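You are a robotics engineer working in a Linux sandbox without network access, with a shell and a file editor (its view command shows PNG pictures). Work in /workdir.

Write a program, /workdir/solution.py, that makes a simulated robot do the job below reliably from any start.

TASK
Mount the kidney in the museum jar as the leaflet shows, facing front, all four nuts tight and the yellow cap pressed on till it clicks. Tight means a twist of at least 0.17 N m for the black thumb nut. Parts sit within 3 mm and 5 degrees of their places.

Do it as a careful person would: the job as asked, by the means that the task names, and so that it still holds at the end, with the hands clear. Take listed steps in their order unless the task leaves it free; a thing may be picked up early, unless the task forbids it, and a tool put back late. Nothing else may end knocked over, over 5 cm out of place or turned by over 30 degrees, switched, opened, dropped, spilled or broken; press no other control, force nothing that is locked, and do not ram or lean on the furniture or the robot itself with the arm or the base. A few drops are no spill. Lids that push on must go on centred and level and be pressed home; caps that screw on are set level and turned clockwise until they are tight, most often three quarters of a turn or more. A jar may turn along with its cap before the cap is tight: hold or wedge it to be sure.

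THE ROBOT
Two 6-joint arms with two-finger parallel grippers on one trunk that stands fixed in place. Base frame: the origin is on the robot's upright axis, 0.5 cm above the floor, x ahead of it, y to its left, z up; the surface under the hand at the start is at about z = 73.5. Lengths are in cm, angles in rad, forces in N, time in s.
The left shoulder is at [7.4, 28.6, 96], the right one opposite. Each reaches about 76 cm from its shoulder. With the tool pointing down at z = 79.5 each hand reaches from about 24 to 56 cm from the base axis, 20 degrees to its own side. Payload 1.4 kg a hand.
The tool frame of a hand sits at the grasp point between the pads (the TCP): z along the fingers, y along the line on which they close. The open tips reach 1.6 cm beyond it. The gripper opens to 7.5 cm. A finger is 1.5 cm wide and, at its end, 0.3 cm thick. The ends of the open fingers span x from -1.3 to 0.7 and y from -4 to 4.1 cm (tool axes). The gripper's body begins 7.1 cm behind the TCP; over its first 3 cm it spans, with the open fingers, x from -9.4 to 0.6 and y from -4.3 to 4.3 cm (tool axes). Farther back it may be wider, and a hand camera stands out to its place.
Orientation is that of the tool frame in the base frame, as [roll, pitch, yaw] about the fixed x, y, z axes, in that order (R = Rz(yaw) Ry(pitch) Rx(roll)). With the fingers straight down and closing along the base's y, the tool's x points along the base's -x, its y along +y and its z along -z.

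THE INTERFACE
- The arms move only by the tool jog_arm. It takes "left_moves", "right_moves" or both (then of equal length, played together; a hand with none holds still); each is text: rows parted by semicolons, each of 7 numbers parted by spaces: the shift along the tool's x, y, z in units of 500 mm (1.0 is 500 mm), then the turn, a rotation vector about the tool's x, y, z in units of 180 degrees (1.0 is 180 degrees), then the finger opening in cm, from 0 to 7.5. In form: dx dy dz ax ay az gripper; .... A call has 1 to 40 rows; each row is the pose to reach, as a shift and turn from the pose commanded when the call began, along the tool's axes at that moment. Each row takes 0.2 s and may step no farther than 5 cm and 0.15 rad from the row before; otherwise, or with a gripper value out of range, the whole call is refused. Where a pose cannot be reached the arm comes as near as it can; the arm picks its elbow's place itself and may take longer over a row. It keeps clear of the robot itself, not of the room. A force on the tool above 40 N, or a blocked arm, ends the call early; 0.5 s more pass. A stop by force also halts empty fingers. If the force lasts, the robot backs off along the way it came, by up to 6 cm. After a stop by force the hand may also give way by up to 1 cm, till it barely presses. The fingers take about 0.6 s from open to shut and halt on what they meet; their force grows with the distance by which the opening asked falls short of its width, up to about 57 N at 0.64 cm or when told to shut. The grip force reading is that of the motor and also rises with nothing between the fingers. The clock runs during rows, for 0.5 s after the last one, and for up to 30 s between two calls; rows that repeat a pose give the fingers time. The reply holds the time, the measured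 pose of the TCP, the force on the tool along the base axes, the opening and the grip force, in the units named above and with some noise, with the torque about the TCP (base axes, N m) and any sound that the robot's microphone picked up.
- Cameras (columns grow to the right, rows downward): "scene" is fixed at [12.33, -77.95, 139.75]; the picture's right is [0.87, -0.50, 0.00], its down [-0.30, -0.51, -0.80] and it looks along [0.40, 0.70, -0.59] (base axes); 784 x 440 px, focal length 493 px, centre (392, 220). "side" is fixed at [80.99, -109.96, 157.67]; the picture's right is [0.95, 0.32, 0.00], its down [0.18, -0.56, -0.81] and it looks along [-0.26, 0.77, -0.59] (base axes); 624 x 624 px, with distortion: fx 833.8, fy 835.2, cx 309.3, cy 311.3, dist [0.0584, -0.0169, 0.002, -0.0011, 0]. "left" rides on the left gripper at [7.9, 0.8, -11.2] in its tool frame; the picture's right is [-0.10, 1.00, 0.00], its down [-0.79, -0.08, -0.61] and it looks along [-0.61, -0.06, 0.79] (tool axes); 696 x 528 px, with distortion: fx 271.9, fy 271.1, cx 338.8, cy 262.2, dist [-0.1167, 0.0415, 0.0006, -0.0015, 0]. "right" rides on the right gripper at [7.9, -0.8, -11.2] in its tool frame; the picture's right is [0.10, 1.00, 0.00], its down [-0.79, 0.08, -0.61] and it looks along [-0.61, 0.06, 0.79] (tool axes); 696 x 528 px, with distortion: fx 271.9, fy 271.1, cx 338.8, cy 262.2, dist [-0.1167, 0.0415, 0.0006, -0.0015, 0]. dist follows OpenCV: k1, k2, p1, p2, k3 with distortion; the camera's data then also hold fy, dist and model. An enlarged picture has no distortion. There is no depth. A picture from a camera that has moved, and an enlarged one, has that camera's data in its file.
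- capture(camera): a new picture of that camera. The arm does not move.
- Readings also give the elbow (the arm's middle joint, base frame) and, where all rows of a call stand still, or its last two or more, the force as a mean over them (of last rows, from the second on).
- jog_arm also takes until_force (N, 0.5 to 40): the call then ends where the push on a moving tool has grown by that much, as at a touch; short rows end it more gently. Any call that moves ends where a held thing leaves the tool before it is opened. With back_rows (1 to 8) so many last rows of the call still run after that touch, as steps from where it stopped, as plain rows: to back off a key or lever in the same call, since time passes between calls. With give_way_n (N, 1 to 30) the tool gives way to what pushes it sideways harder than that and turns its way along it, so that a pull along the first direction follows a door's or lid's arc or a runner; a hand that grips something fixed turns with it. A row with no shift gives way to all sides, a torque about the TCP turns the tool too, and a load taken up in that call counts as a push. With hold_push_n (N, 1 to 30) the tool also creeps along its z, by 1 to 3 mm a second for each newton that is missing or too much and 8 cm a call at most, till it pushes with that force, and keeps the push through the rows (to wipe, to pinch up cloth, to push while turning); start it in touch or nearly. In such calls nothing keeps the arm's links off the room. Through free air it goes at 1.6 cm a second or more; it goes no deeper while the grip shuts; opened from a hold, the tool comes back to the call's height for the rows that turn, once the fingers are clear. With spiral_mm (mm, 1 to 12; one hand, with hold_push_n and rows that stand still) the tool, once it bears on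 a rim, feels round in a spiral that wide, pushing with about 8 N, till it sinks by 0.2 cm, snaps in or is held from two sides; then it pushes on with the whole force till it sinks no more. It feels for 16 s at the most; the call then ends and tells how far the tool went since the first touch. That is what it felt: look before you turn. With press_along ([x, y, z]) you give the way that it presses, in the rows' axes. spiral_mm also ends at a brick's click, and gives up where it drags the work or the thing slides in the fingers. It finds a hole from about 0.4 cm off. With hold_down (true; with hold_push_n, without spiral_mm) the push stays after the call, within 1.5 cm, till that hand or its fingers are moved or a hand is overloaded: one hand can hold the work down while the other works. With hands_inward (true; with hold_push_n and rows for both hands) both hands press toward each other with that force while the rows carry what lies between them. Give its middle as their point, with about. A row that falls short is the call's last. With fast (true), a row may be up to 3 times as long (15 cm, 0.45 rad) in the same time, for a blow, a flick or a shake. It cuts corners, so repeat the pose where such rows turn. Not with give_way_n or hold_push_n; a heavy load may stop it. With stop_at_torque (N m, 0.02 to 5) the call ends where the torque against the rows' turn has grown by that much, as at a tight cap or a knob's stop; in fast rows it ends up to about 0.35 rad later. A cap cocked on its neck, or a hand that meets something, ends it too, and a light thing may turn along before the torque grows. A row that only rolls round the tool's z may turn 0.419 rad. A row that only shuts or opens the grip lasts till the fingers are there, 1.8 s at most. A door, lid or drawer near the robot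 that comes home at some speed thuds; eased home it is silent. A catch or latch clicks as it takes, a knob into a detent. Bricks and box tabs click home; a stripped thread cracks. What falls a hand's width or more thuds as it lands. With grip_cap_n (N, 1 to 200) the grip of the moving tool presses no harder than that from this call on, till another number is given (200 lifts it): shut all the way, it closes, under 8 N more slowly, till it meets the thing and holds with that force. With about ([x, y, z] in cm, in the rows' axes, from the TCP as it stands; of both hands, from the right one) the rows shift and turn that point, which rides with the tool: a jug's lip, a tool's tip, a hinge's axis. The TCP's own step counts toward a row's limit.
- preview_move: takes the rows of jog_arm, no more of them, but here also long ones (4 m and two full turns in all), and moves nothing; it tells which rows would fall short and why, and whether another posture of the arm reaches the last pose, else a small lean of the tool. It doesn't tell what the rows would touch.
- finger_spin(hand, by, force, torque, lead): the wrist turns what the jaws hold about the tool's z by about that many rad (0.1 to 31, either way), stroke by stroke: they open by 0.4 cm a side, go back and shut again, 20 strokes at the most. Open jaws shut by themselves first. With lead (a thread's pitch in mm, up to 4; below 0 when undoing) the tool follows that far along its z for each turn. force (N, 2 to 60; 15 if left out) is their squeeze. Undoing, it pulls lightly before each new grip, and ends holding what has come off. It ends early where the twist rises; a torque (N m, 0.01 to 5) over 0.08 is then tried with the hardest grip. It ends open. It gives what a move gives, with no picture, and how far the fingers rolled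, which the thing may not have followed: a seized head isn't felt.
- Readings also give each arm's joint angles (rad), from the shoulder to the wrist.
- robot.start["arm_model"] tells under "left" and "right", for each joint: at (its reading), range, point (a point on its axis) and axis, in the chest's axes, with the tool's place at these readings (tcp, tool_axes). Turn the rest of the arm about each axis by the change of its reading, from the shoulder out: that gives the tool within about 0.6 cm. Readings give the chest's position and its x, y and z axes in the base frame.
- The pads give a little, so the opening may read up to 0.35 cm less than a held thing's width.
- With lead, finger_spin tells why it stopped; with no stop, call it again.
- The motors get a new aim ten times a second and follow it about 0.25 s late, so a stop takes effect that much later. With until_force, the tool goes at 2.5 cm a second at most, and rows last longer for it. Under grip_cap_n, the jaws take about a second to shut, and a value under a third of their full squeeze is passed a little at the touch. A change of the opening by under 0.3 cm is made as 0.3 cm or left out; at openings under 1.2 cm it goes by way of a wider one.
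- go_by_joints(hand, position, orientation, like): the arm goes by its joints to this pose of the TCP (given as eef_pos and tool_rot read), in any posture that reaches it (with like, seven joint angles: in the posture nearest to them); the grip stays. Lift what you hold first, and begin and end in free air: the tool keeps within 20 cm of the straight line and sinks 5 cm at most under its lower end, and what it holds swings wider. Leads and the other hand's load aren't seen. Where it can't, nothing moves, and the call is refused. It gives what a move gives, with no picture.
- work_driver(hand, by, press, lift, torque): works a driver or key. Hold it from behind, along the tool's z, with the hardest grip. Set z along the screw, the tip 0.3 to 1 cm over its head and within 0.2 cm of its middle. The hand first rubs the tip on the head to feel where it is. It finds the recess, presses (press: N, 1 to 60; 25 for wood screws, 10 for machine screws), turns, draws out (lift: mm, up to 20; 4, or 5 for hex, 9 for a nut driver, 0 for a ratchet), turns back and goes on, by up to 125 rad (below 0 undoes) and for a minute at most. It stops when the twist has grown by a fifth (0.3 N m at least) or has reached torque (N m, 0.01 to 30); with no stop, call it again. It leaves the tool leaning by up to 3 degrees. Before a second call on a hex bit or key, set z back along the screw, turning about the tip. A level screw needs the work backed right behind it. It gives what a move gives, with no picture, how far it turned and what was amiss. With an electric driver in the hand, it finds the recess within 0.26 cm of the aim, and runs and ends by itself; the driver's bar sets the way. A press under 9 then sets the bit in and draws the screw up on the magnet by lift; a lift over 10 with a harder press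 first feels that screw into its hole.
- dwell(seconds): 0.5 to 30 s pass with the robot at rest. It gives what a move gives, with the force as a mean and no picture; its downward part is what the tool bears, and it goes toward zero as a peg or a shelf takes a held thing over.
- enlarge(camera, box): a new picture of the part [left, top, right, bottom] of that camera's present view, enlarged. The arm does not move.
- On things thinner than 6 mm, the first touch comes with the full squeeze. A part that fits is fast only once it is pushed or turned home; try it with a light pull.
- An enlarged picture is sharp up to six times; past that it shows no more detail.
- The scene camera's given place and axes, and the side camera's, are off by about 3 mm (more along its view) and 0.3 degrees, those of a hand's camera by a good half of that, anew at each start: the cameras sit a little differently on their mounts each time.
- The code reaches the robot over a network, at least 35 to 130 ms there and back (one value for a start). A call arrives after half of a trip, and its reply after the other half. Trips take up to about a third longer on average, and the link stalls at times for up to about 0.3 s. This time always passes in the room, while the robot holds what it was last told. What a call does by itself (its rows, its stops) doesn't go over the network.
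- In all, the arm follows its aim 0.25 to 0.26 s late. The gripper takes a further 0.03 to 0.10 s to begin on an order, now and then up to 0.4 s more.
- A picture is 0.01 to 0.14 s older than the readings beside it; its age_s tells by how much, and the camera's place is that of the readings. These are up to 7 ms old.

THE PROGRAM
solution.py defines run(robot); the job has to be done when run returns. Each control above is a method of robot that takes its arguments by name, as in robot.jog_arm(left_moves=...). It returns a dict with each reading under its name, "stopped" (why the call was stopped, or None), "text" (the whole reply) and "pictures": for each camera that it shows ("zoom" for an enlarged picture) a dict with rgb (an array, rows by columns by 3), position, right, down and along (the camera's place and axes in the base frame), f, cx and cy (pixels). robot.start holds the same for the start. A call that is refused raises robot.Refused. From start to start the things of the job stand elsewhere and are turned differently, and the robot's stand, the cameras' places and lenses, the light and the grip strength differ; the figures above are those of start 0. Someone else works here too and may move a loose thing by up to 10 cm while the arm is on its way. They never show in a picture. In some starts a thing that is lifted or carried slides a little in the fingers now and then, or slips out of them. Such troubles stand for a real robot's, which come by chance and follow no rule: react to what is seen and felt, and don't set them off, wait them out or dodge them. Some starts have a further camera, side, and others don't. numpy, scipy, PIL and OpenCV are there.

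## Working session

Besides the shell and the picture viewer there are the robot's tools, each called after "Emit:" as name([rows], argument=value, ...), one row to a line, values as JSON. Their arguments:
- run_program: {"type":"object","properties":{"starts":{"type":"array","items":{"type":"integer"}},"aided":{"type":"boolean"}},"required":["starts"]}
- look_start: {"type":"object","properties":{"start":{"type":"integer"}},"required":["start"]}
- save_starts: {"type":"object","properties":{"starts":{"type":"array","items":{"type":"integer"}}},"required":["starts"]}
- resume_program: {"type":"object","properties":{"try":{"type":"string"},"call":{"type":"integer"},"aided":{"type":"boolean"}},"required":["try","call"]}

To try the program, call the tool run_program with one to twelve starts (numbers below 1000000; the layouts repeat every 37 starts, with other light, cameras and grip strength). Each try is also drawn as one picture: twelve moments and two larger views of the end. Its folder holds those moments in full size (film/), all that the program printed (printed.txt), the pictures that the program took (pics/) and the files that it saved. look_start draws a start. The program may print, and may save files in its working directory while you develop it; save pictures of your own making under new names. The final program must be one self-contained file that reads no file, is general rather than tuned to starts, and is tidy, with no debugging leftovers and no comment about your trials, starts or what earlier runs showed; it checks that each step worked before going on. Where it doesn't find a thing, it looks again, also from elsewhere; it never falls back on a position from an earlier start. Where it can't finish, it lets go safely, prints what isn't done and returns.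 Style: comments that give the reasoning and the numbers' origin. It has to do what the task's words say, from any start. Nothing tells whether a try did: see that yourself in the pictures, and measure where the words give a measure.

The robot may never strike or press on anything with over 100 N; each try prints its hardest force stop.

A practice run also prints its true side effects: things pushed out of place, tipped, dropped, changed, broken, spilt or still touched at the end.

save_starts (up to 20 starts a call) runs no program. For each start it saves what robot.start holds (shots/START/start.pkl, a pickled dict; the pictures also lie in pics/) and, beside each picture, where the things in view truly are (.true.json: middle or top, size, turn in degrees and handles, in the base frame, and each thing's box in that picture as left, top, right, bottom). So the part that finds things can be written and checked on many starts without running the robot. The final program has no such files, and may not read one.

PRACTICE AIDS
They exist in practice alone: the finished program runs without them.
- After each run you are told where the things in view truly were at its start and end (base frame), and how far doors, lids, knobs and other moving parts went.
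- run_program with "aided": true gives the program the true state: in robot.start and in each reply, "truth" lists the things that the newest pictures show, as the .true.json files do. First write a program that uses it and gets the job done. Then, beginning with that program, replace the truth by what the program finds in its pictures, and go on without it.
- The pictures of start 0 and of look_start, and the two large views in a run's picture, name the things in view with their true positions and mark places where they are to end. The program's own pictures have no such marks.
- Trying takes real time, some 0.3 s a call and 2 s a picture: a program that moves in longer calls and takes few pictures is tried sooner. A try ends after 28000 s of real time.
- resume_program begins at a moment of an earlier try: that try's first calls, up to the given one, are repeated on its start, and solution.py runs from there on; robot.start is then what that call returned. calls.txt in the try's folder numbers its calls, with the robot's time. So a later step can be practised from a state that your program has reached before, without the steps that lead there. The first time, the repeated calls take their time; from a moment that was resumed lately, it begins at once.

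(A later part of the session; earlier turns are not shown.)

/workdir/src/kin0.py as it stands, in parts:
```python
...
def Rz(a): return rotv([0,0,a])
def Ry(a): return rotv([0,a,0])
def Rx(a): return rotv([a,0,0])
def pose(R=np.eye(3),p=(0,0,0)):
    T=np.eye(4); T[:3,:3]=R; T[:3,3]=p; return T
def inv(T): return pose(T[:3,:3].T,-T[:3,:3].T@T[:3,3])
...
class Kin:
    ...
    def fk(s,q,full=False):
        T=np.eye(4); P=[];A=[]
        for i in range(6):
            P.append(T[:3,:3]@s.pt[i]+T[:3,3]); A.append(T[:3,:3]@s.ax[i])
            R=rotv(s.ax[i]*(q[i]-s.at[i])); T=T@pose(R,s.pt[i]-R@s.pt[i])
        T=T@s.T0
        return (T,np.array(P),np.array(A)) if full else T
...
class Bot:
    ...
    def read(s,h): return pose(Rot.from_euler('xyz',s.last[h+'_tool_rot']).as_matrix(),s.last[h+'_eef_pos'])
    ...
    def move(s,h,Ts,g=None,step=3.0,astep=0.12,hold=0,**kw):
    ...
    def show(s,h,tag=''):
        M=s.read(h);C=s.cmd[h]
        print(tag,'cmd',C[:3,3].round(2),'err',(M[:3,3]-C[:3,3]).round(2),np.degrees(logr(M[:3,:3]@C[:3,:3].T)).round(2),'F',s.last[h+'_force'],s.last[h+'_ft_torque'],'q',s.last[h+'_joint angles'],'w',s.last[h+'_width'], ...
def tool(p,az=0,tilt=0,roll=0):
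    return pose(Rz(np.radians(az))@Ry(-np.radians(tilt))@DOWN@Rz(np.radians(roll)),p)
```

```bash
cd /workdir; d=$(ls -d runs/* | tail -1); echo $d; cut -c1-330 $d/printed.txt; ls $d/pics
```

```text
runs/004_start0
['Refused', 'start']
0.6870291233062744 clock: 1.6
left_eef_pos: [26.86, 4.22, 99.6]
left_tool_rot: [3.119, -0.007, -3.14]
left_force: [-0.9, 2.5, 0.2]
left_ft_torque: [-0.37, -0.06, 0.24]
left_width: 7.47
left_grasp_force: 0.0
left_joint angles: [0.799, 0.37, 0.0, 1.323, 1.47, 1.581, 0.801]
left_elbow: [13.99, 21.69, 120.59]
right_eef_pos: [32.8, -11.5, 100.05]
right_tool_rot: [-3.117, -0.023, -2.659]
right_force: [-2.4, -6.1, -1.8]
right_ft_torque: [0.2, 0.04, -0.17]
right_width: 7.47
right_grasp_force: 0.0
right_joint angles: [0.599, 0.414, 0.0, 1.246, 1.506, 1.592, 0.115]
right_elbow: [16.41, -22.9, 120.2]
right joints allow a turn about the tool's z of: [1.92, 0.0]
chest position: [-0.0, -0.01, 96.02]
chest axes: [[1.0, 0.0, 0.0], [0.0, 1.0, 0.0], [0.0, 0.0, 1.0]] ['stopped', 'text', 'clock', 'left_eef_pos', 'left_tool_rot', 'left_force', 'left_ft_torque', 'left_width', 'left_grasp_force', 'left_joint angles', 'left_elbow', 'right_eef_pos', 'right_tool_rot', 'right_force', 'right_ft_torque', 'right_width', 'right_grasp_force'
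{'stopped': None, 'text': 'right hand would fall short: row 1, 2 (row 1: joint 4 at its end (1 is at the shoulder); short by 3.6 cm and 0.0 rad; no clear posture reaches the last pose from here)', 'right hand would fall short': 'row 1, 2 (row 1: joint 4 at its end (1 is at the shoulder); short by 3.6 cm and 0.0 rad; no clear pos
still cmd [ 33. -10. 100.] err [-0.2  -1.5   0.06] [-1.81  0.37 -2.28] F [-0.8, -4.4, -0.8] [0.2, 0.08, -0.16] q [0.599, 0.412, 0.0, 1.248, 1.506, 1.592, 0.115] w 7.47 0.1
still cmd [ 33. -10. 100.] err [-0.2  -1.5   0.06] [-1.81  0.37 -2.28] F [-0.2, -3.3, -1.3] [0.2, 0.06, -0.15] q [0.599, 0.412, 0.0, 1.248, 1.506, 1.592, 0.115] w 7.47 0.0
still cmd [ 33. -10. 100.] err [-0.2  -1.5   0.06] [-1.81  0.37 -2.28] F [-1.0, -4.4, -1.2] [0.16, 0.08, -0.18] q [0.599, 0.412, 0.0, 1.248, 1.506, 1.592, 0.115] w 7.47 0.0
ax0 cmd [ 33.1 -10.  100. ] err [-0.3  -1.5   0.06] [-1.81  0.37 -2.28] F [-1.4, -3.6, -1.2] [0.15, 0.12, -0.19] q [0.599, 0.412, 0.0, 1.248, 1.506, 1.592, 0.115] w 7.47 0.0
ax0 cmd [ 33.2 -10.  100. ] err [-0.4  -1.5   0.06] [-1.81  0.37 -2.28] F [1.1, -5.2, -1.5] [0.15, 0.09, -0.18] q [0.599, 0.412, 0.0, 1.248, 1.506, 1.592, 0.115] w 7.47 0.1
ax0 cmd [ 33.3 -10.  100. ] err [-0.5  -1.5   0.06] [-1.81  0.37 -2.28] F [-0.4, -3.2, -1.2] [0.18, 0.09, -0.16] q [0.599, 0.412, 0.0, 1.248, 1.506, 1.592, 0.115] w 7.47 0.0
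ax0 cmd [ 33.4 -10.  100. ] err [-0.6  -1.5   0.06] [-1.81  0.37 -2.28] F [0.3, -4.5, -0.6] [0.15, 0.11, -0.16] q [0.599, 0.412, 0.0, 1.248, 1.506, 1.592, 0.115] w 7.47 0.3
ax0 cmd [ 33.5 -10.  100. ] err [-0.7  -1.5   0.06] [-1.81  0.37 -2.28] F [0.5, -4.2, -1.6] [0.13, 0.11, -0.18] q [0.599, 0.412, 0.0, 1.248, 1.506, 1.592, 0.115] w 7.47 0.1
ax0 cmd [ 33.6 -10.  100. ] err [-0.8  -1.5   0.06] [-1.81  0.37 -2.28] F [0.3, -4.0, -0.9] [0.15, 0.14, -0.16] q [0.599, 0.412, 0.0, 1.248, 1.506, 1.592, 0.115] w 7.47 0.1
ax0 cmd [ 33.5 -10.  100. ] err [-0.71 -1.49  0.06] [-1.81  0.37 -2.28] F [0.5, -4.1, -1.4] [0.16, 0.12, -0.18] q [0.6, 0.412, 0.0, 1.248, 1.506, 1.593, 0.117] w 7.47 0.1
ax0 cmd [ 33.4 -10.  100. ] err [-0.65 -1.45  0.04] [-1.82  0.37 -2.16] F [3.3, -2.5, 0.8] [0.17, 0.07, -0.19] q [0.602, 0.412, 0.0, 1.248, 1.506, 1.593, 0.117] w 7.47 0.0
ax0 cmd [ 33.3 -10.  100. ] err [-0.59 -1.39  0.03] [-1.7   0.17 -2.22] F [3.0, -2.1, 0.6] [0.2, 0.13, -0.18] q [0.604, 0.408, 0.0, 1.253, 1.499, 1.593, 0.119] w 7.47 0.1
ax0 cmd [ 33.2 -10.  100. ] err [-0.5  -1.3  -0.05] [-1.57 -0.08 -2.28] F [5.3, -1.3, 1.8] [0.14, 0.15, -0.19] q [0.606, 0.403, 0.0, 1.262, 1.491, 1.593, 0.122] w 7.47 0.0
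ax0 cmd [ 33.1 -10.  100. ] err [-0.4  -1.31 -0.06] [-1.62  0.02 -2.28] F [2.9, -2.2, 0.1] [0.16, 0.09, -0.16] q [0.606, 0.403, 0.0, 1.262, 1.492, 1.593, 0.12] w 7.47 0.1
ax0 cmd [ 33. -10. 100.] err [-0.3  -1.31 -0.06] [-1.62  0.02 -2.28] F [2.5, -3.0, -0.2] [0.18, 0.13, -0.14] q [0.606, 0.403, 0.0, 1.262, 1.492, 1.593, 0.12] w 7.47 0.1
ax0 cmd [ 32.9 -10.  100. ] err [-0.2  -1.31 -0.06] [-1.62  0.02 -2.28] F [2.8, -2.8, 1.0] [0.16, 0.16, -0.21] q [0.606, 0.403, 0.0, 1.262, 1.492, 1.593, 0.12] w 7.47 0.0
ax0 cmd [ 32.8 -10.  100. ] err [-0.1  -1.31 -0.06] [-1.62  0.02 -2.28] F [2.2, -2.4, 1.2] [0.16, 0.13, -0.17] q [0.606, 0.403, 0.0, 1.262, 1.492, 1.593, 0.12] w 7.47 0.1
ax0 cmd [ 32.7 -10.  100. ] err [ 0.   -1.31 -0.06] [-1.62  0.02 -2.28] F [3.5, -2.6, 0.5] [0.14, 0.14, -0.18] q [0.606, 0.403, 0.0, 1.262, 1.492, 1.593, 0.12] w 7.47 0.1
ax0 cmd [ 32.6 -10.  100. ] err [ 0.1  -1.31 -0.06] [-1.62  0.02 -2.28] F [2.8, -2.4, 1.1] [0.14, 0.15, -0.18] q [0.606, 0.403, 0.0, 1.262, 1.492, 1.593, 0.12] w 7.47 0.0
ax0 cmd [ 32.7 -10.  100. ] err [ 0.   -1.32 -0.07] [-1.62  0.02 -2.28] F [1.7, -2.7, 0.8] [0.18, 0.14, -0.19] q [0.606, 0.405, 0.0, 1.262, 1.492, 1.593, 0.12] w 7.47 0.1
ax0 cmd [ 32.8 -10.  100. ] err [-0.1  -1.32 -0.08] [-1.62  0.02 -2.28] F [-1.6, -4.1, -1.8] [0.2, 0.08, -0.14] q [0.606, 0.405, 0.0, 1.262, 1.492, 1.593, 0.12] w 7.47 0.1
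ax0 cmd [ 32.9 -10.  100. ] err [-0.19 -1.33 -0.06] [-1.68  0.12 -2.17] F [0.4, -2.9, -1.3] [0.22, 0.04, -0.15] q [0.606, 0.407, 0.0, 1.26, 1.494, 1.593, 0.12] w 7.47 0.0
ax0 cmd [ 33. -10. 100.] err [-0.29 -1.35 -0.05] [-1.82  0.37 -2.11] F [-4.9, -7.0, -4.6] [0.23, 0.0, -0.16] q [0.604, 0.41, 0.0, 1.253, 1.501, 1.593, 0.119] w 7.47 0.1
ax1 cmd [ 33.   -9.9 100. ] err [-0.29 -1.43 -0.04] [-1.82  0.37 -2.11] F [0.3, -4.4, -1.3] [0.16, 0.13, -0.19] q [0.606, 0.41, 0.0, 1.253, 1.501, 1.593, 0.119] w 7.47 0.0
ax1 cmd [ 33.   -9.8 100. ] err [-0.29 -1.54 -0.03] [-1.82  0.37 -2.11] F [0.4, -4.7, -0.8] [0.2, 0.09, -0.19] q [0.606, 0.41, 0.0, 1.253, 1.501, 1.593, 0.119] w 7.47 0.1
ax1 cmd [ 33.   -9.7 100. ] err [-0.29 -1.64 -0.03] [-1.82  0.37 -2.11] F [-0.1, -4.4, -1.1] [0.21, 0.12, -0.21] q [0.606, 0.41, 0.0, 1.253, 1.501, 1.593, 0.119] w 7.47 0.1
ax1 cmd [ 33.   -9.6 100. ] err [-0.29 -1.74 -0.03] [-1.82  0.37 -2.11] F [-0.6, -4.7, -0.8] [0.2, 0.13, -0.17] q [0.606, 0.41, 0.0, 1.253, 1.501, 1.593, 0.119] w 7.47 0.0
ax1 cmd [ 33.   -9.5 100. ] err [-0.29 -1.84 -0.03] [-1.82  0.37 -2.11] F [-0.1, -4.2, -1.0] [0.19, 0.13, -0.16] q [0.606, 0.41, 0.0, 1.253, 1.501, 1.593, 0.119] w 7.47 0.1
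ax1 cmd [ 33.   -9.4 100. ] err [-0.29 -1.94 -0.03] [-1.82  0.37 -2.11] F [-0.4, -4.3, -1.0] [0.2, 0.17, -0.2] q [0.606, 0.41, 0.0, 1.253, 1.501, 1.593, 0.119] w 7.47 0.0
ax1 cmd [ 33.   -9.5 100. ] err [-0.28 -1.85 -0.02] [-1.76  0.27 -2.11] F [0.6, -2.5, 0.0] [0.18, 0.09, -0.15] q [0.604, 0.41, 0.0, 1.253, 1.501, 1.593, 0.117] w 7.47 0.0
ax1 cmd [ 33.   -9.6 100. ] err [-0.28 -1.75 -0.02] [-1.76  0.27 -2.11] F [1.0, -3.9, -0.5] [0.15, 0.04, -0.14] q [0.604, 0.41, 0.0, 1.253, 1.501, 1.593, 0.117] w 7.47 0.2
ax1 cmd [ 33.   -9.7 100. ] err [-0.23 -1.69 -0.04] [-1.68  0.12 -1.88] F [1.5, -1.2, 0.5] [0.11, 0.09, -0.12] q [0.604, 0.408, 0.0, 1.257, 1.496, 1.593, 0.113] w 7.47 0.0
ax1 cmd [ 33.   -9.8 100. ] err [-0.22 -1.61 -0.03] [-1.68  0.12 -1.88] F [1.4, -0.8, 0.1] [0.05, 0.07, -0.08] q [0.604, 0.408, 0.0, 1.257, 1.496, 1.593, 0.113] w 7.5 0.0
ax1 cmd [ 33.   -9.9 100. ] err [-0.16 -1.47 -0.12] [-1.62  0.02 -1.77] F [0.1, -1.7, -0.6] [0.11, 0.0, -0.12] q [0.602, 0.408, 0.0, 1.26, 1.491, 1.593, 0.11] w 7.5 0.1
ax1 cmd [ 33. -10. 100.] err [-0.07 -1.38 -0.19] [-1.38 -0.18 -1.71] F [2.5, 0.4, 0.4] [0.02, 0.02, -0.07] q [0.602, 0.405, 0.0, 1.265, 1.482, 1.593, 0.108] w 7.5 0.1
ax1 cmd [ 33.  -10.1 100. ] err [-0.07 -1.31 -0.18] [-1.38 -0.18 -1.71] F [2.6, 0.1, 1.6] [-0.03, 0.07, -0.06] q [0.602, 0.405, 0.0, 1.265, 1.484, 1.593, 0.106] w 7.5 0.1
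ax1 cmd [ 33.  -10.2 100. ] err [-0.03 -1.22 -0.21] [-1.24 -0.43 -1.72] F [2.1, 0.1, 0.2] [-0.06, 0.06, -0.11] q [0.6, 0.401, 0.0, 1.271, 1.477, 1.593, 0.106] w 7.5 0.1
ax1 cmd [ 33.  -10.3 100. ] err [-0.01 -1.1  -0.23] [-1.07 -0.73 -1.72] F [2.5, 0.9, 0.1] [0.01, 0.03, -0.06] q [0.6, 0.396, 0.0, 1.278, 1.468, 1.593, 0.106] w 7.5 0.0
ax1 cmd [ 33.  -10.4 100. ] err [ 0.03 -1.03 -0.24] [-1.07 -0.73 -1.49] F [0.2, 0.2, -0.5] [-0.03, 0.04, -0.1] q [0.599, 0.396, 0.0, 1.278, 1.468, 1.593, 0.103] w 7.5 0.1
ax1 cmd [ 33.  -10.3 100. ] err [-0.03 -1.14 -0.24] [-1.19 -0.53 -1.55] F [-3.7, -2.7, -2.6] [0.03, -0.08, -0.09] q [0.6, 0.398, 0.0, 1.278, 1.471, 1.593, 0.103] w 7.5 0.0
ax1 cmd [ 33.  -10.2 100. ] err [ 0.01 -1.19 -0.23] [-1.07 -0.73 -1.49] F [0.3, 0.5, -0.3] [-0.02, 0.01, -0.05] q [0.6, 0.396, 0.0, 1.278, 1.468, 1.593, 0.103] w 7.5 0.0
ax1 cmd [ 33.  -10.1 100. ] err [-0.01 -1.29 -0.24] [-1.13 -0.63 -1.49] F [0.1, -1.6, -0.3] [0.0, 0.03, -0.07] q [0.6, 0.396, 0.0, 1.278, 1.47, 1.593, 0.103] w 7.5 0.0
ax1 cmd [ 33. -10. 100.] err [-0.04 -1.38 -0.23] [-1.13 -0.63 -1.49] F [-1.2, -3.5, -2.8] [0.08, -0.01, -0.07] q [0.602, 0.396, 0.0, 1.278, 1.47, 1.593, 0.105] w 7.5 0.2
ax2 cmd [ 33.  -10.  100.1] err [-0.03 -1.38 -0.32] [-1.13 -0.63 -1.49] F [0.2, -1.9, -2.0] [0.02, 0.04, -0.06] q [0.6, 0.396, 0.0, 1.278, 1.47, 1.593, 0.103] w 7.5 0.0
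ax2 cmd [ 33.  -10.  100.2] err [-0.06 -1.44 -0.29] [-1.24 -0.43 -1.49] F [-0.8, -3.0, -2.6] [0.06, 0.06, -0.12] q [0.6, 0.4, 0.0, 1.269, 1.478, 1.592, 0.103] w 7.47 0.0
ax2 cmd [ 33.  -10.  100.3] err [-0.09 -1.43 -0.29] [-1.21 -0.48 -1.72] F [-2.2, -2.9, -4.7] [-0.02, 0.06, -0.14] q [0.6, 0.4, 0.0, 1.264, 1.485, 1.592, 0.106] w 7.5 0.1
ax2 cmd [ 33.  -10.  100.4] err [-0.07 -1.41 -0.29] [-1.21 -0.48 -1.72] F [0.0, -2.3, -1.2] [0.1, 0.08, -0.17] q [0.6, 0.401, 0.0, 1.258, 1.489, 1.592, 0.106] w 7.47 0.0
ax2 cmd [ 33.  -10.  100.5] err [-0.08 -1.42 -0.33] [-1.21 -0.48 -1.72] F [-1.2, -2.6, -2.5] [0.14, 0.05, -0.16] q [0.6, 0.401, 0.0, 1.255, 1.492, 1.592, 0.106] w 7.47 0.0
ax2 cmd [ 33.  -10.  100.6] err [-0.09 -1.42 -0.42] [-1.24 -0.43 -1.77] F [-0.2, -2.7, -2.3] [0.09, 0.06, -0.12] q [0.6, 0.401, 0.0, 1.255, 1.492, 1.592, 0.108] w 7.47 0.0
ax2 cmd [ 33.  -10.  100.5] err [-0.05 -1.39 -0.35] [-1.24 -0.43 -1.77] F [0.2, -2.4, 0.0] [0.08, 0.02, -0.1] q [0.6, 0.401, 0.0, 1.255, 1.491, 1.592, 0.108] w 7.47 0.0
ax2 cmd [ 33.  -10.  100.4] err [-0.05 -1.4  -0.24] [-1.24 -0.43 -1.77] F [0.8, -1.5, 0.2] [0.1, 0.02, -0.12] q [0.6, 0.401, 0.0, 1.255, 1.491, 1.592, 0.108] w 7.47 0.0
ax2 cmd [ 33.  -10.  100.3] err [-0.04 -1.39 -0.14] [-1.19 -0.53 -1.78] F [0.0, -1.8, 0.1] [0.09, 0.05, -0.14] q [0.6, 0.401, 0.0, 1.255, 1.491, 1.592, 0.108] w 7.47 0.0
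ax2 cmd [ 33.  -10.  100.2] err [-0.05 -1.39 -0.04] [-1.19 -0.53 -1.78] F [0.7, -2.0, 1.2] [0.09, 0.02, -0.14] q [0.6, 0.401, 0.0, 1.255, 1.491, 1.592, 0.108] w 7.47 0.1
ax2 cmd [ 33.  -10.  100.1] err [ 0.01 -1.39 -0.02] [-1.08 -0.6  -1.83] F [-0.4, -2.7, 0.3] [0.06, 0.07, -0.1] q [0.6, 0.4, 0.0, 1.26, 1.484, 1.592, 0.106] w 7.5 0.0
ax2 cmd [ 33. -10. 100.] err [ 0.01 -1.39 -0.02] [-1.03 -0.7  -1.83] F [2.3, -1.5, 1.3] [0.11, 0.07, -0.11] q [0.6, 0.4, 0.0, 1.264, 1.478, 1.592, 0.108] w 7.47 0.1
ax2 cmd [ 33.  -10.   99.9] err [ 0.03 -1.34 -0.03] [-1.   -0.75 -1.78] F [2.2, -1.1, 0.7] [0.09, 0.08, -0.08] q [0.6, 0.398, 0.0, 1.271, 1.473, 1.592, 0.108] w 7.47 0.1
ax2 cmd [ 33.  -10.   99.8] err [ 0.04 -1.33  0.02] [-1.   -0.75 -1.78] F [1.6, -1.2, 1.9] [0.06, 0.01, -0.1] q [0.6, 0.398, 0.0, 1.272, 1.47, 1.592, 0.108] w 7.5 0.1
ax2 cmd [ 33.  -10.   99.7] err [ 0.04 -1.29  0.04] [-1.   -0.75 -1.78] F [2.3, 0.1, 0.5] [0.1, 0.1, -0.14] q [0.6, 0.398, 0.0, 1.276, 1.466, 1.592, 0.108] w 7.47 0.1
ax2 cmd [ 33.  -10.   99.6] err [ 0.07 -1.32 -0.04] [-0.84 -0.92 -1.78] F [4.9, 0.9, 2.8] [0.01, 0.1, -0.1] q [0.6, 0.394, 0.0, 1.286, 1.457, 1.592, 0.108] w 7.47 0.1
ax2 cmd [ 33.  -10.   99.7] err [ 0.05 -1.34 -0.16] [-0.95 -0.72 -1.84] F [1.1, -0.8, -0.9] [0.04, 0.01, -0.09] q [0.6, 0.396, 0.0, 1.285, 1.459, 1.592, 0.108] w 7.5 0.1
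ax2 cmd [ 33.  -10.   99.8] err [ 0.04 -1.34 -0.23] [-0.95 -0.72 -1.84] F [0.8, -1.3, -0.2] [0.02, 0.01, -0.1] q [0.6, 0.396, 0.0, 1.285, 1.459, 1.592, 0.108] w 7.5 0.1
ax2 cmd [ 33.  -10.   99.9] err [ 0.02 -1.36 -0.31] [-1.08 -0.6  -1.78] F [-1.3, -2.5, -1.8] [0.02, 0.09, -0.12] q [0.6, 0.398, 0.0, 1.281, 1.464, 1.592, 0.108] w 7.5 0.1
ax2 cmd [ 33. -10. 100.] err [ 0.   -1.37 -0.31] [-1.08 -0.6  -1.78] F [-0.7, -2.2, -1.7] [0.09, 0.06, -0.13] q [0.6, 0.398, 0.0, 1.278, 1.468, 1.592, 0.108] w 7.47 0.1
23.569945096969604
 cmd [38. -6. 92.] err [-3.79 -3.83  5.63] [-8.49 24.42 13.29] F [0.9, 0.6, 0.8] [0.0, 0.02, 0.02] q [0.62, 0.311, 0.0, 1.464, 1.215, 1.621, 0.201] w 0.0 38.2
 cmd [43. -6. 82.] err [-8.33 -4.63  4.87] [-8.29 23.76 13.04] F [-1.2, -0.6, 0.6] [-0.04, 0.05, -0.01] q [0.595, 0.367, 0.0, 1.822, 0.785, 1.621, 0.18] w 0.0 38.2
push cmd [43.5 -6.  82. ] err [-8.62 -4.74  4.44] [-8.6  24.21 12.97] F [-0.9, -0.8, -0.3] [-0.02, 0.01, -0.03] q [0.59, 0.386, 0.0, 1.815, 0.784, 1.621, 0.175] w 0.0 38.7
push cmd [44. -6. 82.] err [-8.7  -4.53  4.24] [-8.56 24.1  12.98] F [-0.8, 0.3, 0.2] [-0.02, 0.03, -0.07] q [0.588, 0.403, 0.0, 1.799, 0.78, 1.621, 0.173] w 0.0 38.1
push cmd [44.5 -6.  82. ] err [-8.71 -4.48  4.03] [-8.54 24.1  12.86] F [-1.7, 0.1, -0.1] [-0.02, 0.05, 0.01] q [0.583, 0.421, 0.0, 1.782, 0.78, 1.621, 0.168] w 0.0 38.0
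push cmd [45. -6. 82.] err [-8.85 -4.36  3.79] [-8.54 24.1  12.86] F [-1.9, -0.6, 1.0] [-0.01, -0.01, -0.04] q [0.581, 0.436, 0.0, 1.77, 0.777, 1.621, 0.166] w 0.0 38.4
push cmd [45.5 -6.  82. ] err [-8.86 -4.29  3.59] [-8.64 24.07 12.82] F [-1.7, -1.0, -0.4] [0.0, 0.01, -0.04] q [0.576, 0.454, 0.0, 1.751, 0.775, 1.621, 0.161] w 0.0 38.8
push cmd [46. -6. 82.] err [-8.8  -4.23  3.42] [-8.61 23.9  12.93] F [-1.2, -0.1, -0.1] [-0.01, -0.04, -0.01] q [0.569, 0.473, 0.0, 1.731, 0.775, 1.621, 0.154] w 0.0 38.0
push cmd [46.5 -6.  82. ] err [-8.79 -4.13  3.25] [-8.58 23.79 12.93] F [0.0, 0.9, 2.1] [-0.04, 0.02, 0.0] q [0.564, 0.49, 0.0, 1.71, 0.777, 1.621, 0.148] w 0.0 38.3
push cmd [47. -6. 82.] err [-8.86 -4.02  3.08] [-8.68 23.76 12.89] F [-1.6, -1.4, 0.0] [-0.03, -0.06, 0.0] q [0.562, 0.508, 0.0, 1.691, 0.777, 1.621, 0.147] w 0.0 38.2
push cmd [47.5 -6.  82. ] err [-8.93 -3.99  2.9 ] [-8.68 23.76 12.89] F [-0.6, -0.4, 0.0] [-0.04, -0.06, -0.07] q [0.557, 0.524, 0.0, 1.676, 0.777, 1.621, 0.141] w 0.0 38.4
push cmd [48. -6. 82.] err [-9.03 -3.9   2.64] [-8.67 23.76 12.83] F [-2.2, -1.6, -0.6] [-0.01, -0.02, -0.04] q [0.553, 0.541, 0.0, 1.658, 0.777, 1.621, 0.138] w 0.0 38.5
push cmd [48.5 -6.  82. ] err [-9.04 -3.9   2.33] [-8.81 23.84 12.79] F [-1.5, -0.4, -0.1] [-0.04, -0.02, 0.0] q [0.548, 0.562, 0.0, 1.639, 0.775, 1.621, 0.133] w 0.0 39.0
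push cmd [49. -6. 82.] err [-9.04 -3.71  2.24] [-8.54 23.56 12.8 ] F [-2.1, -1.0, -0.8] [-0.01, -0.06, 0.0] q [0.545, 0.578, 0.0, 1.618, 0.777, 1.62, 0.131] w 0.0 38.2
push cmd [49.5 -6.  82. ] err [-9.14 -3.59  2.04] [-8.64 23.53 12.76] F [-0.9, -1.3, 0.8] [-0.03, -0.05, -0.01] q [0.543, 0.595, 0.0, 1.597, 0.78, 1.621, 0.127] w 0.0 38.4
push cmd [50. -6. 82.] err [-9.45 -3.58  1.99] [-8.8  24.14 12.89] F [-3.0, -0.9, 1.3] [0.05, -0.17, -0.05] q [0.539, 0.611, 0.0, 1.574, 0.796, 1.618, 0.124] w 0.0 37.8
[{'name': 'blue backing plate', 'centre': [73.2, 9.0, 79.9], 'size': [10.2, 0.5, 11.2], 'yaw': -118.0, 'tilt': 0, 'foot_top_z': [74.3, 85.5]}, {'name': 'kidney mount', 'centre': [67.0, 12.3, 79.9], 'size': [10.2, 2.3, 11.2], 'yaw': -118.0, 'tilt': 2, 'foot_top_z': [74.2, 85.5]}, {'name': 'red fibre gasket', 'centre': [43.6, 21.0
 cmd [38. -6. 84.] err [-6.95 -5.27  6.37] [-8.22 24.08 13.36] F [2.3, 2.1, -1.1] [0.05, 0.02, 0.0] q [0.639, 0.208, 0.0, 1.885, 0.888, 1.621, 0.22] w 0.0 38.2
 cmd [ 30. -20. 100.] err [ 1.9   2.82 -0.56] [-3.42  5.93 13.37] F [-2.5, -1.4, -1.4] [0.02, -0.05, -0.02] q [0.464, 0.344, 0.0, 1.389, 1.525, 1.593, 0.056] w 0.0 38.2
 cmd [ 45.  22. 100.] err [-0.31  0.    0.15] [0.22 0.04 0.04] F [-3.0, 0.0, -2.4] [0.01, 0.02, 0.08] q [0.199, 0.328, 0.0, 1.353, 1.117, 1.524, -0.14] w 0.0 44.2
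 cmd [59. 14. 85.] err [-0.1   0.27  0.25] [0.07 0.2  0.37] F [6.3, -1.7, 0.7] [0.06, 0.11, 0.11] q [0.276, 0.88, 0.0, 1.114, 0.634, 1.494, -0.133] w 0.0 43.8
 cmd [60.5 10.5 77.5] err [-0.21  0.11  0.54] [-0.16  0.06 -0.19] F [-7.0, 3.0, 1.2] [-0.05, -0.01, -0.05] q [0.332, 1.007, 0.0, 1.204, 0.321, 1.506, -0.087] w 0.0 43.2
push cmd [60.94 10.27 77.5 ] err [-0.12  0.15  0.41] [-0.31 -0.05 -0.26] F [-2.0, 0.6, -0.3] [-0.06, -0.02, -0.04] q [0.332, 1.031, 0.0, 1.164, 0.335, 1.504, -0.087] w 0.0 43.5
push cmd [61.38 10.04 77.5 ] err [0.03 0.1  0.4 ] [-0.33 -0.3  -0.19] F [-2.0, 0.0, 1.1] [-0.02, -0.04, -0.04] q [0.332, 1.058, 0.0, 1.114, 0.356, 1.504, -0.087] w 0.0 43.3
push cmd [61.82  9.81 77.5 ] err [0.02 0.11 0.41] [-0.36 -0.16 -0.26] F [-2.5, 0.1, 0.6] [-0.01, -0.01, -0.03] q [0.333, 1.08, 0.0, 1.068, 0.379, 1.504, -0.086] w 0.0 43.9
push cmd [62.26  9.58 77.5 ] err [-0.02  0.09  0.42] [-0.41 -0.26 -0.31] F [-2.1, 0.9, 0.2] [-0.04, -0.01, -0.02] q [0.335, 1.103, 0.0, 1.023, 0.401, 1.506, -0.084] w 0.0 44.0
push cmd [62.7   9.35 77.5 ] err [0.05 0.11 0.39] [-0.32 -0.18 -0.22] F [-1.4, 1.3, 0.3] [0.03, 0.0, -0.02] q [0.335, 1.133, 0.0, 0.965, 0.429, 1.506, -0.084] w 0.0 44.3
push cmd [63.14  9.12 77.5 ] err [0.02 0.08 0.35] [-0.32 -0.18 -0.22] F [-1.9, 0.3, 0.8] [-0.02, -0.03, -0.04] q [0.337, 1.161, 0.0, 0.911, 0.456, 1.506, -0.084] w 0.0 43.3
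push cmd [63.58  8.89 77.5 ] err [0.04 0.14 0.36] [-0.32 -0.18 -0.34] F [-2.2, 1.0, 0.6] [-0.02, -0.02, 0.0] q [0.339, 1.19, 0.0, 0.853, 0.485, 1.506, -0.084] w 0.0 43.5
push cmd [64.02  8.66 77.5 ] err [-0.08  0.19  0.42] [-0.28  0.25 -0.38] F [-2.9, 1.8, 0.2] [-0.03, -0.04, -0.05] q [0.339, 1.223, 0.0, 0.778, 0.532, 1.508, -0.082] w 0.0 43.7
push cmd [64.46  8.43 77.5 ] err [-0.11  0.19  0.69] [-0.21  0.28 -0.29] F [-3.2, 2.4, 3.1] [-0.09, -0.19, 0.0] q [0.34, 1.258, 0.0, 0.698, 0.579, 1.508, -0.08] w 0.0 44.0
push cmd [64.9  8.2 77.5] err [ 0.01 -0.04  0.81] [-0.31 -0.05 -0.49] F [-3.6, 1.3, 2.6] [-0.11, -0.13, -0.01] q [0.344, 1.311, 0.0, 0.592, 0.628, 1.51, -0.08] w 0.0 43.8
clock: 84.8
left_eef_pos: [64.91, 8.16, 78.31]
left_tool_rot: [-3.136, 0.614, 2.7]
left_force: [-3.6, 1.3, 2.6]
left_ft_torque: [-0.11, -0.13, -0.01]
left_width: 0.0
left_grasp_force: 43.8
left_joint angles: [0.344, 1.311, 0.0, 0.592, 0.628, 1.51, -0.08]
left_elbow: [31.91, 20.7, 102.82]
right_eef_pos: [31.92, -17.21, 99.45]
right_tool_rot: [-3.114, -0.116, -2.733]
right_force: [-1.6, -1.0, -0.5]
right_ft_torque: [-0.02, -0.08, 0.01]
right_width: 0.0
right_grasp_force: 38.3
right_joint angles: [0.463, 0.344, 0.0, 1.389, 1.525, 1.593, 0.054]
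right_elbow: [15.8, -25.11, 120.9]
left joints allow a turn about the tool's z of: [1.92, -2.094]
chest position: [-0.0, -0.01, 96.02]
chest axes: [[1.0, 0.0, 0.0001], [0.0, 1.0, 0.0], [-0.0001, 0.0, 1.0]]
[{'name': 'blue backing plate', 'centre': [74.0, 8.8, 79.9], 'size': [10.2, 0.5, 11.2], 'yaw': -115.0, 'tilt': 0, 'foot_top_z': [74.3, 85.5]}, {'name': 'kidney mount', 'centre': [67.9, 11.5, 79.9], 'size': [10.2, 2.3, 11.2], 'yaw': -115.0, 'tilt': 3, 'foot_top_z': [74.3, 85.6]}, {'name': 'red fibre gasket', 'centre': [43.6, 21.0
 cmd [55. 14. 85.] err [ 0.06 -0.02 -0.29] [-0.01 -0.21  0.15] F [1.0, 0.0, -0.6] [-0.06, -0.04, -0.01] q [0.305, 0.724, 0.0, 1.412, 0.482, 1.508, -0.112] w 0.0 43.6
000_left.json
000_left.png
000_right.json
000_right.png
000_scene.json
000_scene.png
000_side.json
000_side.png
077_right.json
077_right.png
095_scene.json
095_scene.png
101_left.json
101_left.png
103_left.json
103_left.png
116_left.json
116_left.png
117_side.json
117_side.png
```

```bash
cd /workdir; d=runs/004_start0; grep -n "chest axes" $d/printed.txt | head -1 | cut -c300-900; grep "would fall" $d/printed.txt; sed -n 64,70p $d/calls.txt; sed -n 80,88p $d/calls.txt
```

```text
'right_width', 'right_grasp_force', 'right_joint angles', 'right_elbow', "right joints allow a turn about the tool's z of", 'chest position', 'chest axes', 'truth', 'pictures'] []
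{'stopped': None, 'text': 'right hand would fall short: row 1, 2 (row 1: joint 4 at its end (1 is at the shoulder); short by 3.6 cm and 0.0 rad; no clear posture reaches the last pose from here)', 'right hand would fall short': 'row 1, 2 (row 1: joint 4 at its end (1 is at the shoulder); short by 3.6 cm and 0.0 rad; no clear posture reaches the last pose from here)', 'truth': [{'name': 'blue backing plate', 'centre': [73.2, 9.0, 79.9], 'size': [10.2, 0.5, 11.2], 'yaw': -118.0, 'tilt': 0, 'foot_top_z': [74.3, 85.5]}, {'name': 'kidney mount', 'centre': [67.0, 12.3, 79.9], 'size': [10.2, 2.3, 11.2], 'yaw': -118.0, 'tilt': 2, 'foot_top_z': [74.2, 85.5]}, {'name': 'red fibre gasket', 'centre': [43.6, 21.0, 75.1], 'size': [16.4, 10.6, 0.4], 'yaw': -111.0, 'tilt': 0, 'foot_top_z': [74.9, 75.3]}, {'name': 'clear jar lid', 'centre': [54.9, -39.5, 74.9], 'size': [16.4, 10.6, 2.8], 'yaw': 77.0, 'tilt': 0, 'foot_top_z': [73.5, 76.3]}, {'name': 'black thumb nut', 'centre': [39.3, -16.7, 74.2], 'size': [2.5, 2.5, 1.4], 'yaw': 158.0, 'tilt': 0, 'foot_top_z': [73.5, 74.9]}, {'name': 'black thumb nut', 'centre': [35.1, -21.5, 74.2], 'size': [2.5, 2.5, 1.4], 'yaw': 26.0, 'tilt': 0, 'foot_top_z': [73.5, 74.9]}, {'name': 'black thumb nut', 'centre': [45.5, -19.0, 74.2], 'size': [2.5, 2.5, 1.4], 'yaw': -27.0, 'tilt': 0, 'foot_top_z': [73.5, 74.9]}, {'name': 'black thumb nut', 'centre': [44.5, -24.4, 74.2], 'size': [2.5, 2.5, 1.4], 'yaw': 146.0, 'tilt': 0, 'foot_top_z': [73.5, 74.9]}, {'name': 'yellow filler cap', 'centre': [35.7, -38.6, 74.3], 'size': [2.7, 2.7, 1.6], 'yaw': -18.0, 'tilt': 0, 'foot_top_z': [73.5, 75.1]}, {'name': 'museum jar', 'centre': [50.3, -6.7, 81.8], 'size': [18.0, 13.0, 16.7], 'yaw': -96.0, 'tilt': 0, 'foot_top_z': [73.5, 90.2]}, {'name': 'gasket rest', 'centre': [43.6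, 21.0, 74.2], 'size': [10.0, 12.4, 1.4], 'yaw': -111.0, 'tilt': 0, 'foot_top_z': [73.5, 74.9]}], 'pictures': {}}
64 49.2 s jog_arm
65 50.0 s jog_arm
66 51.5 s jog_arm
67 52.8 s jog_arm
68 52.9 s capture
69 53.8 s jog_arm
70 54.8 s jog_arm
80 64.4 s jog_arm
81 65.4 s jog_arm
82 66.3 s jog_arm
83 66.4 s capture
84 68.0 s jog_arm
85 69.3 s jog_arm
86 71.7 s jog_arm
87 73.8 s jog_arm
88 73.9 s capture
```

View /workdir/runs/004_start0/film.png

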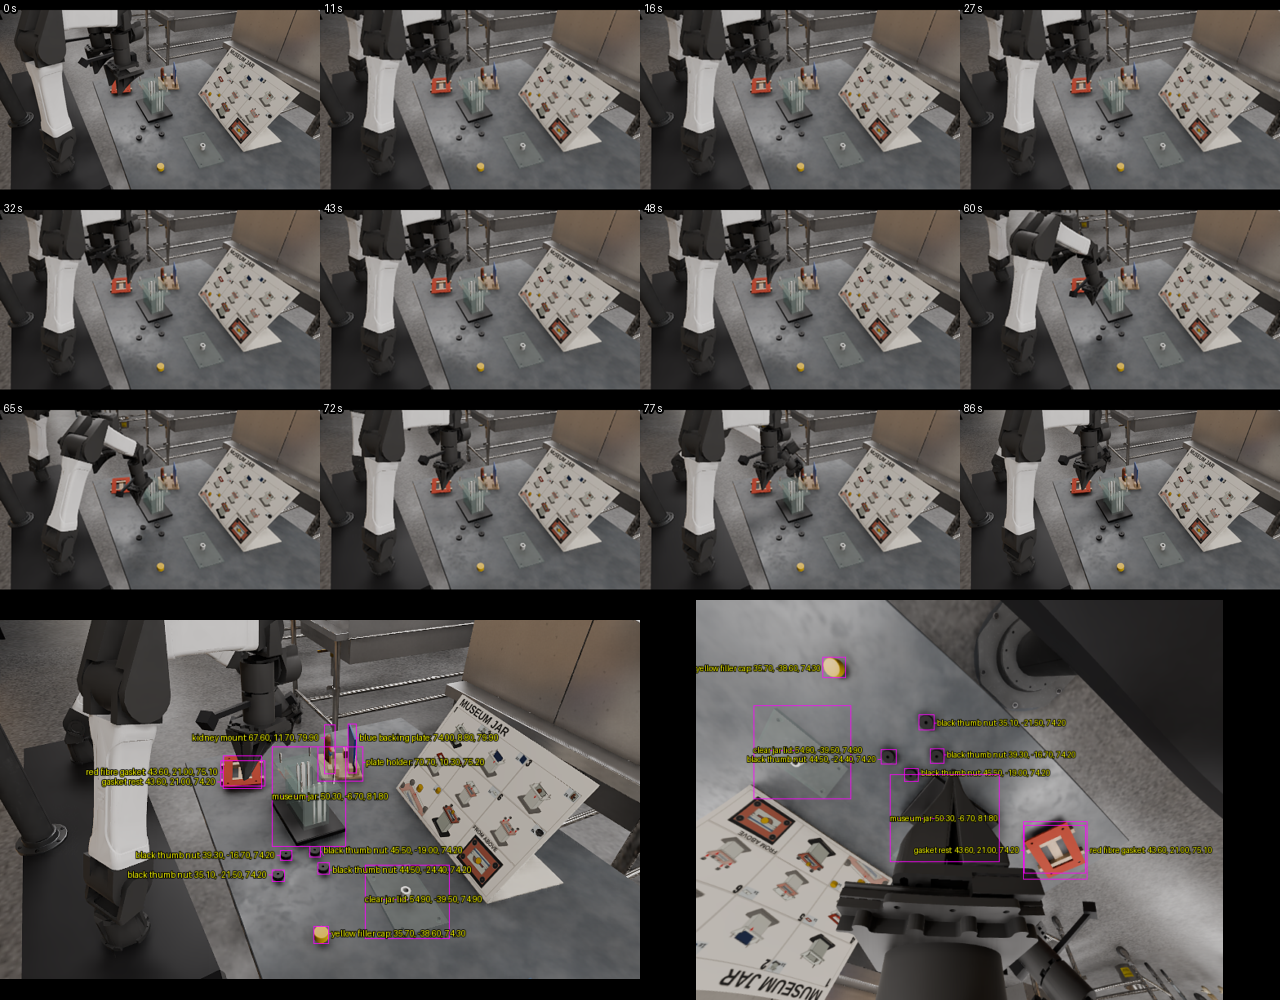

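```bash
cd /workdir; python - <<'E'
import sys; sys.path.insert(0,'src')
from kin0 import *
np.set_printoptions(precision=4,suppress=True,linewidth=200)
for h in('left','right'):
  acc=[]
  for s in range(37):
    d=pickle.load(open(f'shots/{s}/start.pkl','rb'))
    k=Kin(d,h)
    T,P,A=k.fk([0,0,np.pi/2,0,np.pi/2,0],True)
    acc.append(np.vstack([P,A,T[:3,:].T]))
  acc=np.array(acc); print(h); print(np.hstack([acc.mean(0),acc.std(0)]))
E
```

```text
left
[[  6.      30.      91.91     0.       0.       0.    ]
 [  8.0006  29.9974  96.       0.0024   0.0025   0.    ]
 [  7.999   29.9971 122.3997   0.0022   0.0027   0.0028]
 [ 32.4993  29.9975 128.3993   0.003    0.0032   0.0036]
 [ 39.8996  30.0006 132.3497   0.0053   0.0034   0.0047]
 [ 43.4294  30.0001 128.3994   0.0041   0.0029   0.0047]
 [  0.       0.      -1.       0.       0.       0.    ]
 [ -0.       1.       0.       0.0001   0.       0.    ]
 [ -0.       1.       0.       0.0001   0.       0.    ]
 [ -0.       1.       0.       0.0001   0.       0.    ]
 [  0.       0.       1.       0.0001   0.       0.    ]
 [ -1.      -0.       0.       0.       0.0001   0.0001]
 [ -0.      -0.      -1.       0.0001   0.0001   0.    ]
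 [ -0.       1.      -0.       0.0001   0.       0.0001]
 [  1.       0.      -0.       0.       0.0001   0.0001]
 [ 56.5291  30.0005 124.0001   0.0049   0.0034   0.0063]]
right
[[  6.     -30.      91.91     0.       0.       0.    ]
 [  7.9993 -29.9969  96.       0.0029   0.0032   0.    ]
 [  8.0001 -29.9975 122.3992   0.0037   0.0028   0.0028]
 [ 32.4995 -29.9969 128.4007   0.003    0.0034   0.0033]
 [ 39.8998 -30.0004 132.3502   0.005    0.0026   0.0054]
 [ 43.4296 -30.0002 128.401    0.0039   0.0034   0.005 ]
 [  0.       0.       1.       0.       0.       0.    ]
 [  0.       1.       0.       0.0001   0.       0.    ]
 [  0.       1.       0.       0.0001   0.       0.    ]
 [  0.       1.       0.       0.0001   0.       0.    ]
 [ -0.       0.      -1.       0.0001   0.       0.    ]
 [  1.      -0.      -0.       0.       0.0001   0.0001]
 [ -0.      -0.      -1.       0.0001   0.0001   0.    ]
 [  0.       1.      -0.       0.0001   0.       0.0001]
 [  1.      -0.      -0.       0.       0.0001   0.0001]
 [ 56.5297 -29.9993 124.       0.0046   0.0044   0.0057]]
```

```bash
cd /workdir; cat >> src/kin0.py <<'E'
R0=np.array([[0,0,1.],[0,1,0],[-1,0,0]])
BASE={'left':np.array([6.,30,96]),'right':np.array([6.,-30,96])}
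LO=np.array([-2.5,-1.535,0.035-np.pi/2,-1.535,-1.535,-2.059]);HI=np.array([2.5,2.059,3.054-np.pi/2,1.535,1.535,2.059])
def fk(h,a):
    R=Rz(a[0]); p=BASE[h]+R@[2,0,0]
    R=R@Ry(a[1]); p=p+R@[0,0,26.4]
    R=R@Ry(a[2]); p=p+R@[24.5,0,6]
    R=R@Ry(a[3]); p=p+R@[7.4,0,0]
    R=R@Rz(a[4])@Rx(a[5]); p=p+R@[16.63,0,-4.4]
    return pose(R@R0,p)
def ik(h,T):
    R=T[:3,:3]@R0.T; W=T[:3,3]-R@[16.63,0,-4.4]-BASE[h]
    a1=np.arctan2(W[1],W[0]); R=Rz(-a1)@R
    z=R[:,0]; a5=np.arcsin(z[1]); P=np.arctan2(-z[2],z[0])
    Q=Rz(-a5)@Ry(-P)@R; a6=np.arctan2(Q[2,1],Q[1,1])
    r=np.hypot(W[0],W[1])-2-7.4*np.cos(P); u=W[2]+7.4*np.sin(P)
    L1,L2=26.4,np.hypot(24.5,6); c=(r*r+u*u-L1*L1-L2*L2)/(2*L1*L2)
    if abs(c)>1: return None
    e=np.arccos(c); a2=np.arctan2(r,u)-np.arctan2(L2*np.sin(e),L1+L2*c); a3=e-np.arctan2(24.5,6)
    return np.array([a1,a2,a3,P-a2-a3,a5,a6])
def ok(a,m=0.03): return a is not None and (a>LO+m).all() and (a<HI-m).all()
def jmove(b,h,T,g=None,**kw):
    a=ik(h,b.cmd[h]); c=ik(h,T) if np.shape(T)==(4,4) else np.array(T)
    assert ok(c),(c,T)
    n=int(np.ceil(max(np.abs(c-a).max()/0.08,1)))
    return b.move(h,[fk(h,a+(c-a)*k/n) for k in range(1,n+1)],g,step=4.5,astep=0.14,**kw)
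def camT(c):
    U,_,V=np.linalg.svd(np.array([c['right'],c['down'],c['along']]).T); return pose(U@V,c['position'])
def lookpose(h,TC,eye,at,rolls=range(-120,121,10)):
    z=np.array(at,float)-eye; z/=np.linalg.norm(z); x=np.cross([0,0,1],z); x/=np.linalg.norm(x); R=np.array([x,np.cross(z,x),z]).T
    best=None
    for r in rolls:
        T=pose(R@Rz(np.radians(r))@Rx(-0.35),eye)@inv(TC); a=ik(h,T)
        if ok(a,0.1):
            c=abs(r)
            if best is None or c<best[0]: best=(c,T)
    return best and best[1]
E
cat > src/e2.py <<'E'
def run(robot):
    b=Bot(robot); TC={h:inv(b.read(h))@camT(robot.start['pictures'][h]) for h in('left','right')}
    log=[];pics=[]
    def shot(cam,box=None,tag=''):
        r=robot.enlarge(camera=cam,box=box) if box else robot.capture(camera=cam)
        p=r['pictures']['zoom' if box else cam]; p['cam']=cam; p['tag']=tag; p['read']={h:b.read(h) for h in TC}; p['cmd']=dict(b.cmd); p['w']=dict(b.g); pics.append(p)
    jmove(b,'left',tool([30,42,105],25,35)); jmove(b,'right',tool([30,-42,105],-25,35))
    for cam,boxes in dict(scene=([320,150,440,280],[360,115,450,200],[260,160,330,215],[440,295,555,395],[325,270,410,330],[360,355,425,415]),side=([260,210,400,390],[410,220,530,345],[215,435,360,560],[140,350,295,480])).items():
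        for box in boxes: shot(cam,box)
    for h,sg in(('left',1),('right',-1)):
        at=np.array([50,-6.7,80])
        eyes=[[30,sg*15-3,105],[25,sg*5-3,100],[35,sg*22-3,110],[42,sg*20-3,100],[38,sg*12-3,113],[28,sg*12-3,92],[22,sg*20,115],[36,sg*28,98]]
        for i,e in enumerate(eyes):
          for rolls in ([0,10,-10,20,-20],[[70,60,50,40],[-70,-60,-50,-40]][i%2]):
            T=lookpose(h,TC[h],np.array(e,float),at,rolls)
            if T is None or (T[2,3]<95 and np.hypot(*(T[:2,3]-at[:2]))<19): print('skip',h,e); continue
            jmove(b,h,T,hold=1); shot(h,[150,20,530,308],'jar')
        jmove(b,h,tool([30,sg*42,105],sg*25,35))
    # joint friction
    h='right'; a0=ik(h,tool([42,-25,92],10,20)); jmove(b,h,a0)
    for j in [(0,1,4),(2,5),(3,)]:
        a=a0.copy()
        for d in [1]*7+[-1]*14+[1]*7:
            for i in j: a[i]+=d*(0.002 if i<3 else 0.004)
            jmove(b,h,a); log.append((a.copy(),ik(h,b.read(h)),b.last[h+'_force']+b.last[h+'_ft_torque']))
    jmove(b,h,tool([38,-6,92],25,35),g=0); b.show(h)
    jmove(b,h,tool([44,-6,82],25,35),g=0); b.show(h)
    for i in range(14):
        T=b.cmd[h].copy(); T[0,3]+=0.5
        b.move(h,T,hold=1); b.show(h,'push')
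        if abs(b.last['right_force'][0])>22: break
    shot('scene',[320,150,440,280])
    b.move(h,tool([38,-6,84],25,35),g=0); b.show(h)
    pickle.dump((log,pics),open('data.pkl','wb'))
E
cat src/kin0.py src/e2.py > solution.py
```

```text
(no output)
```

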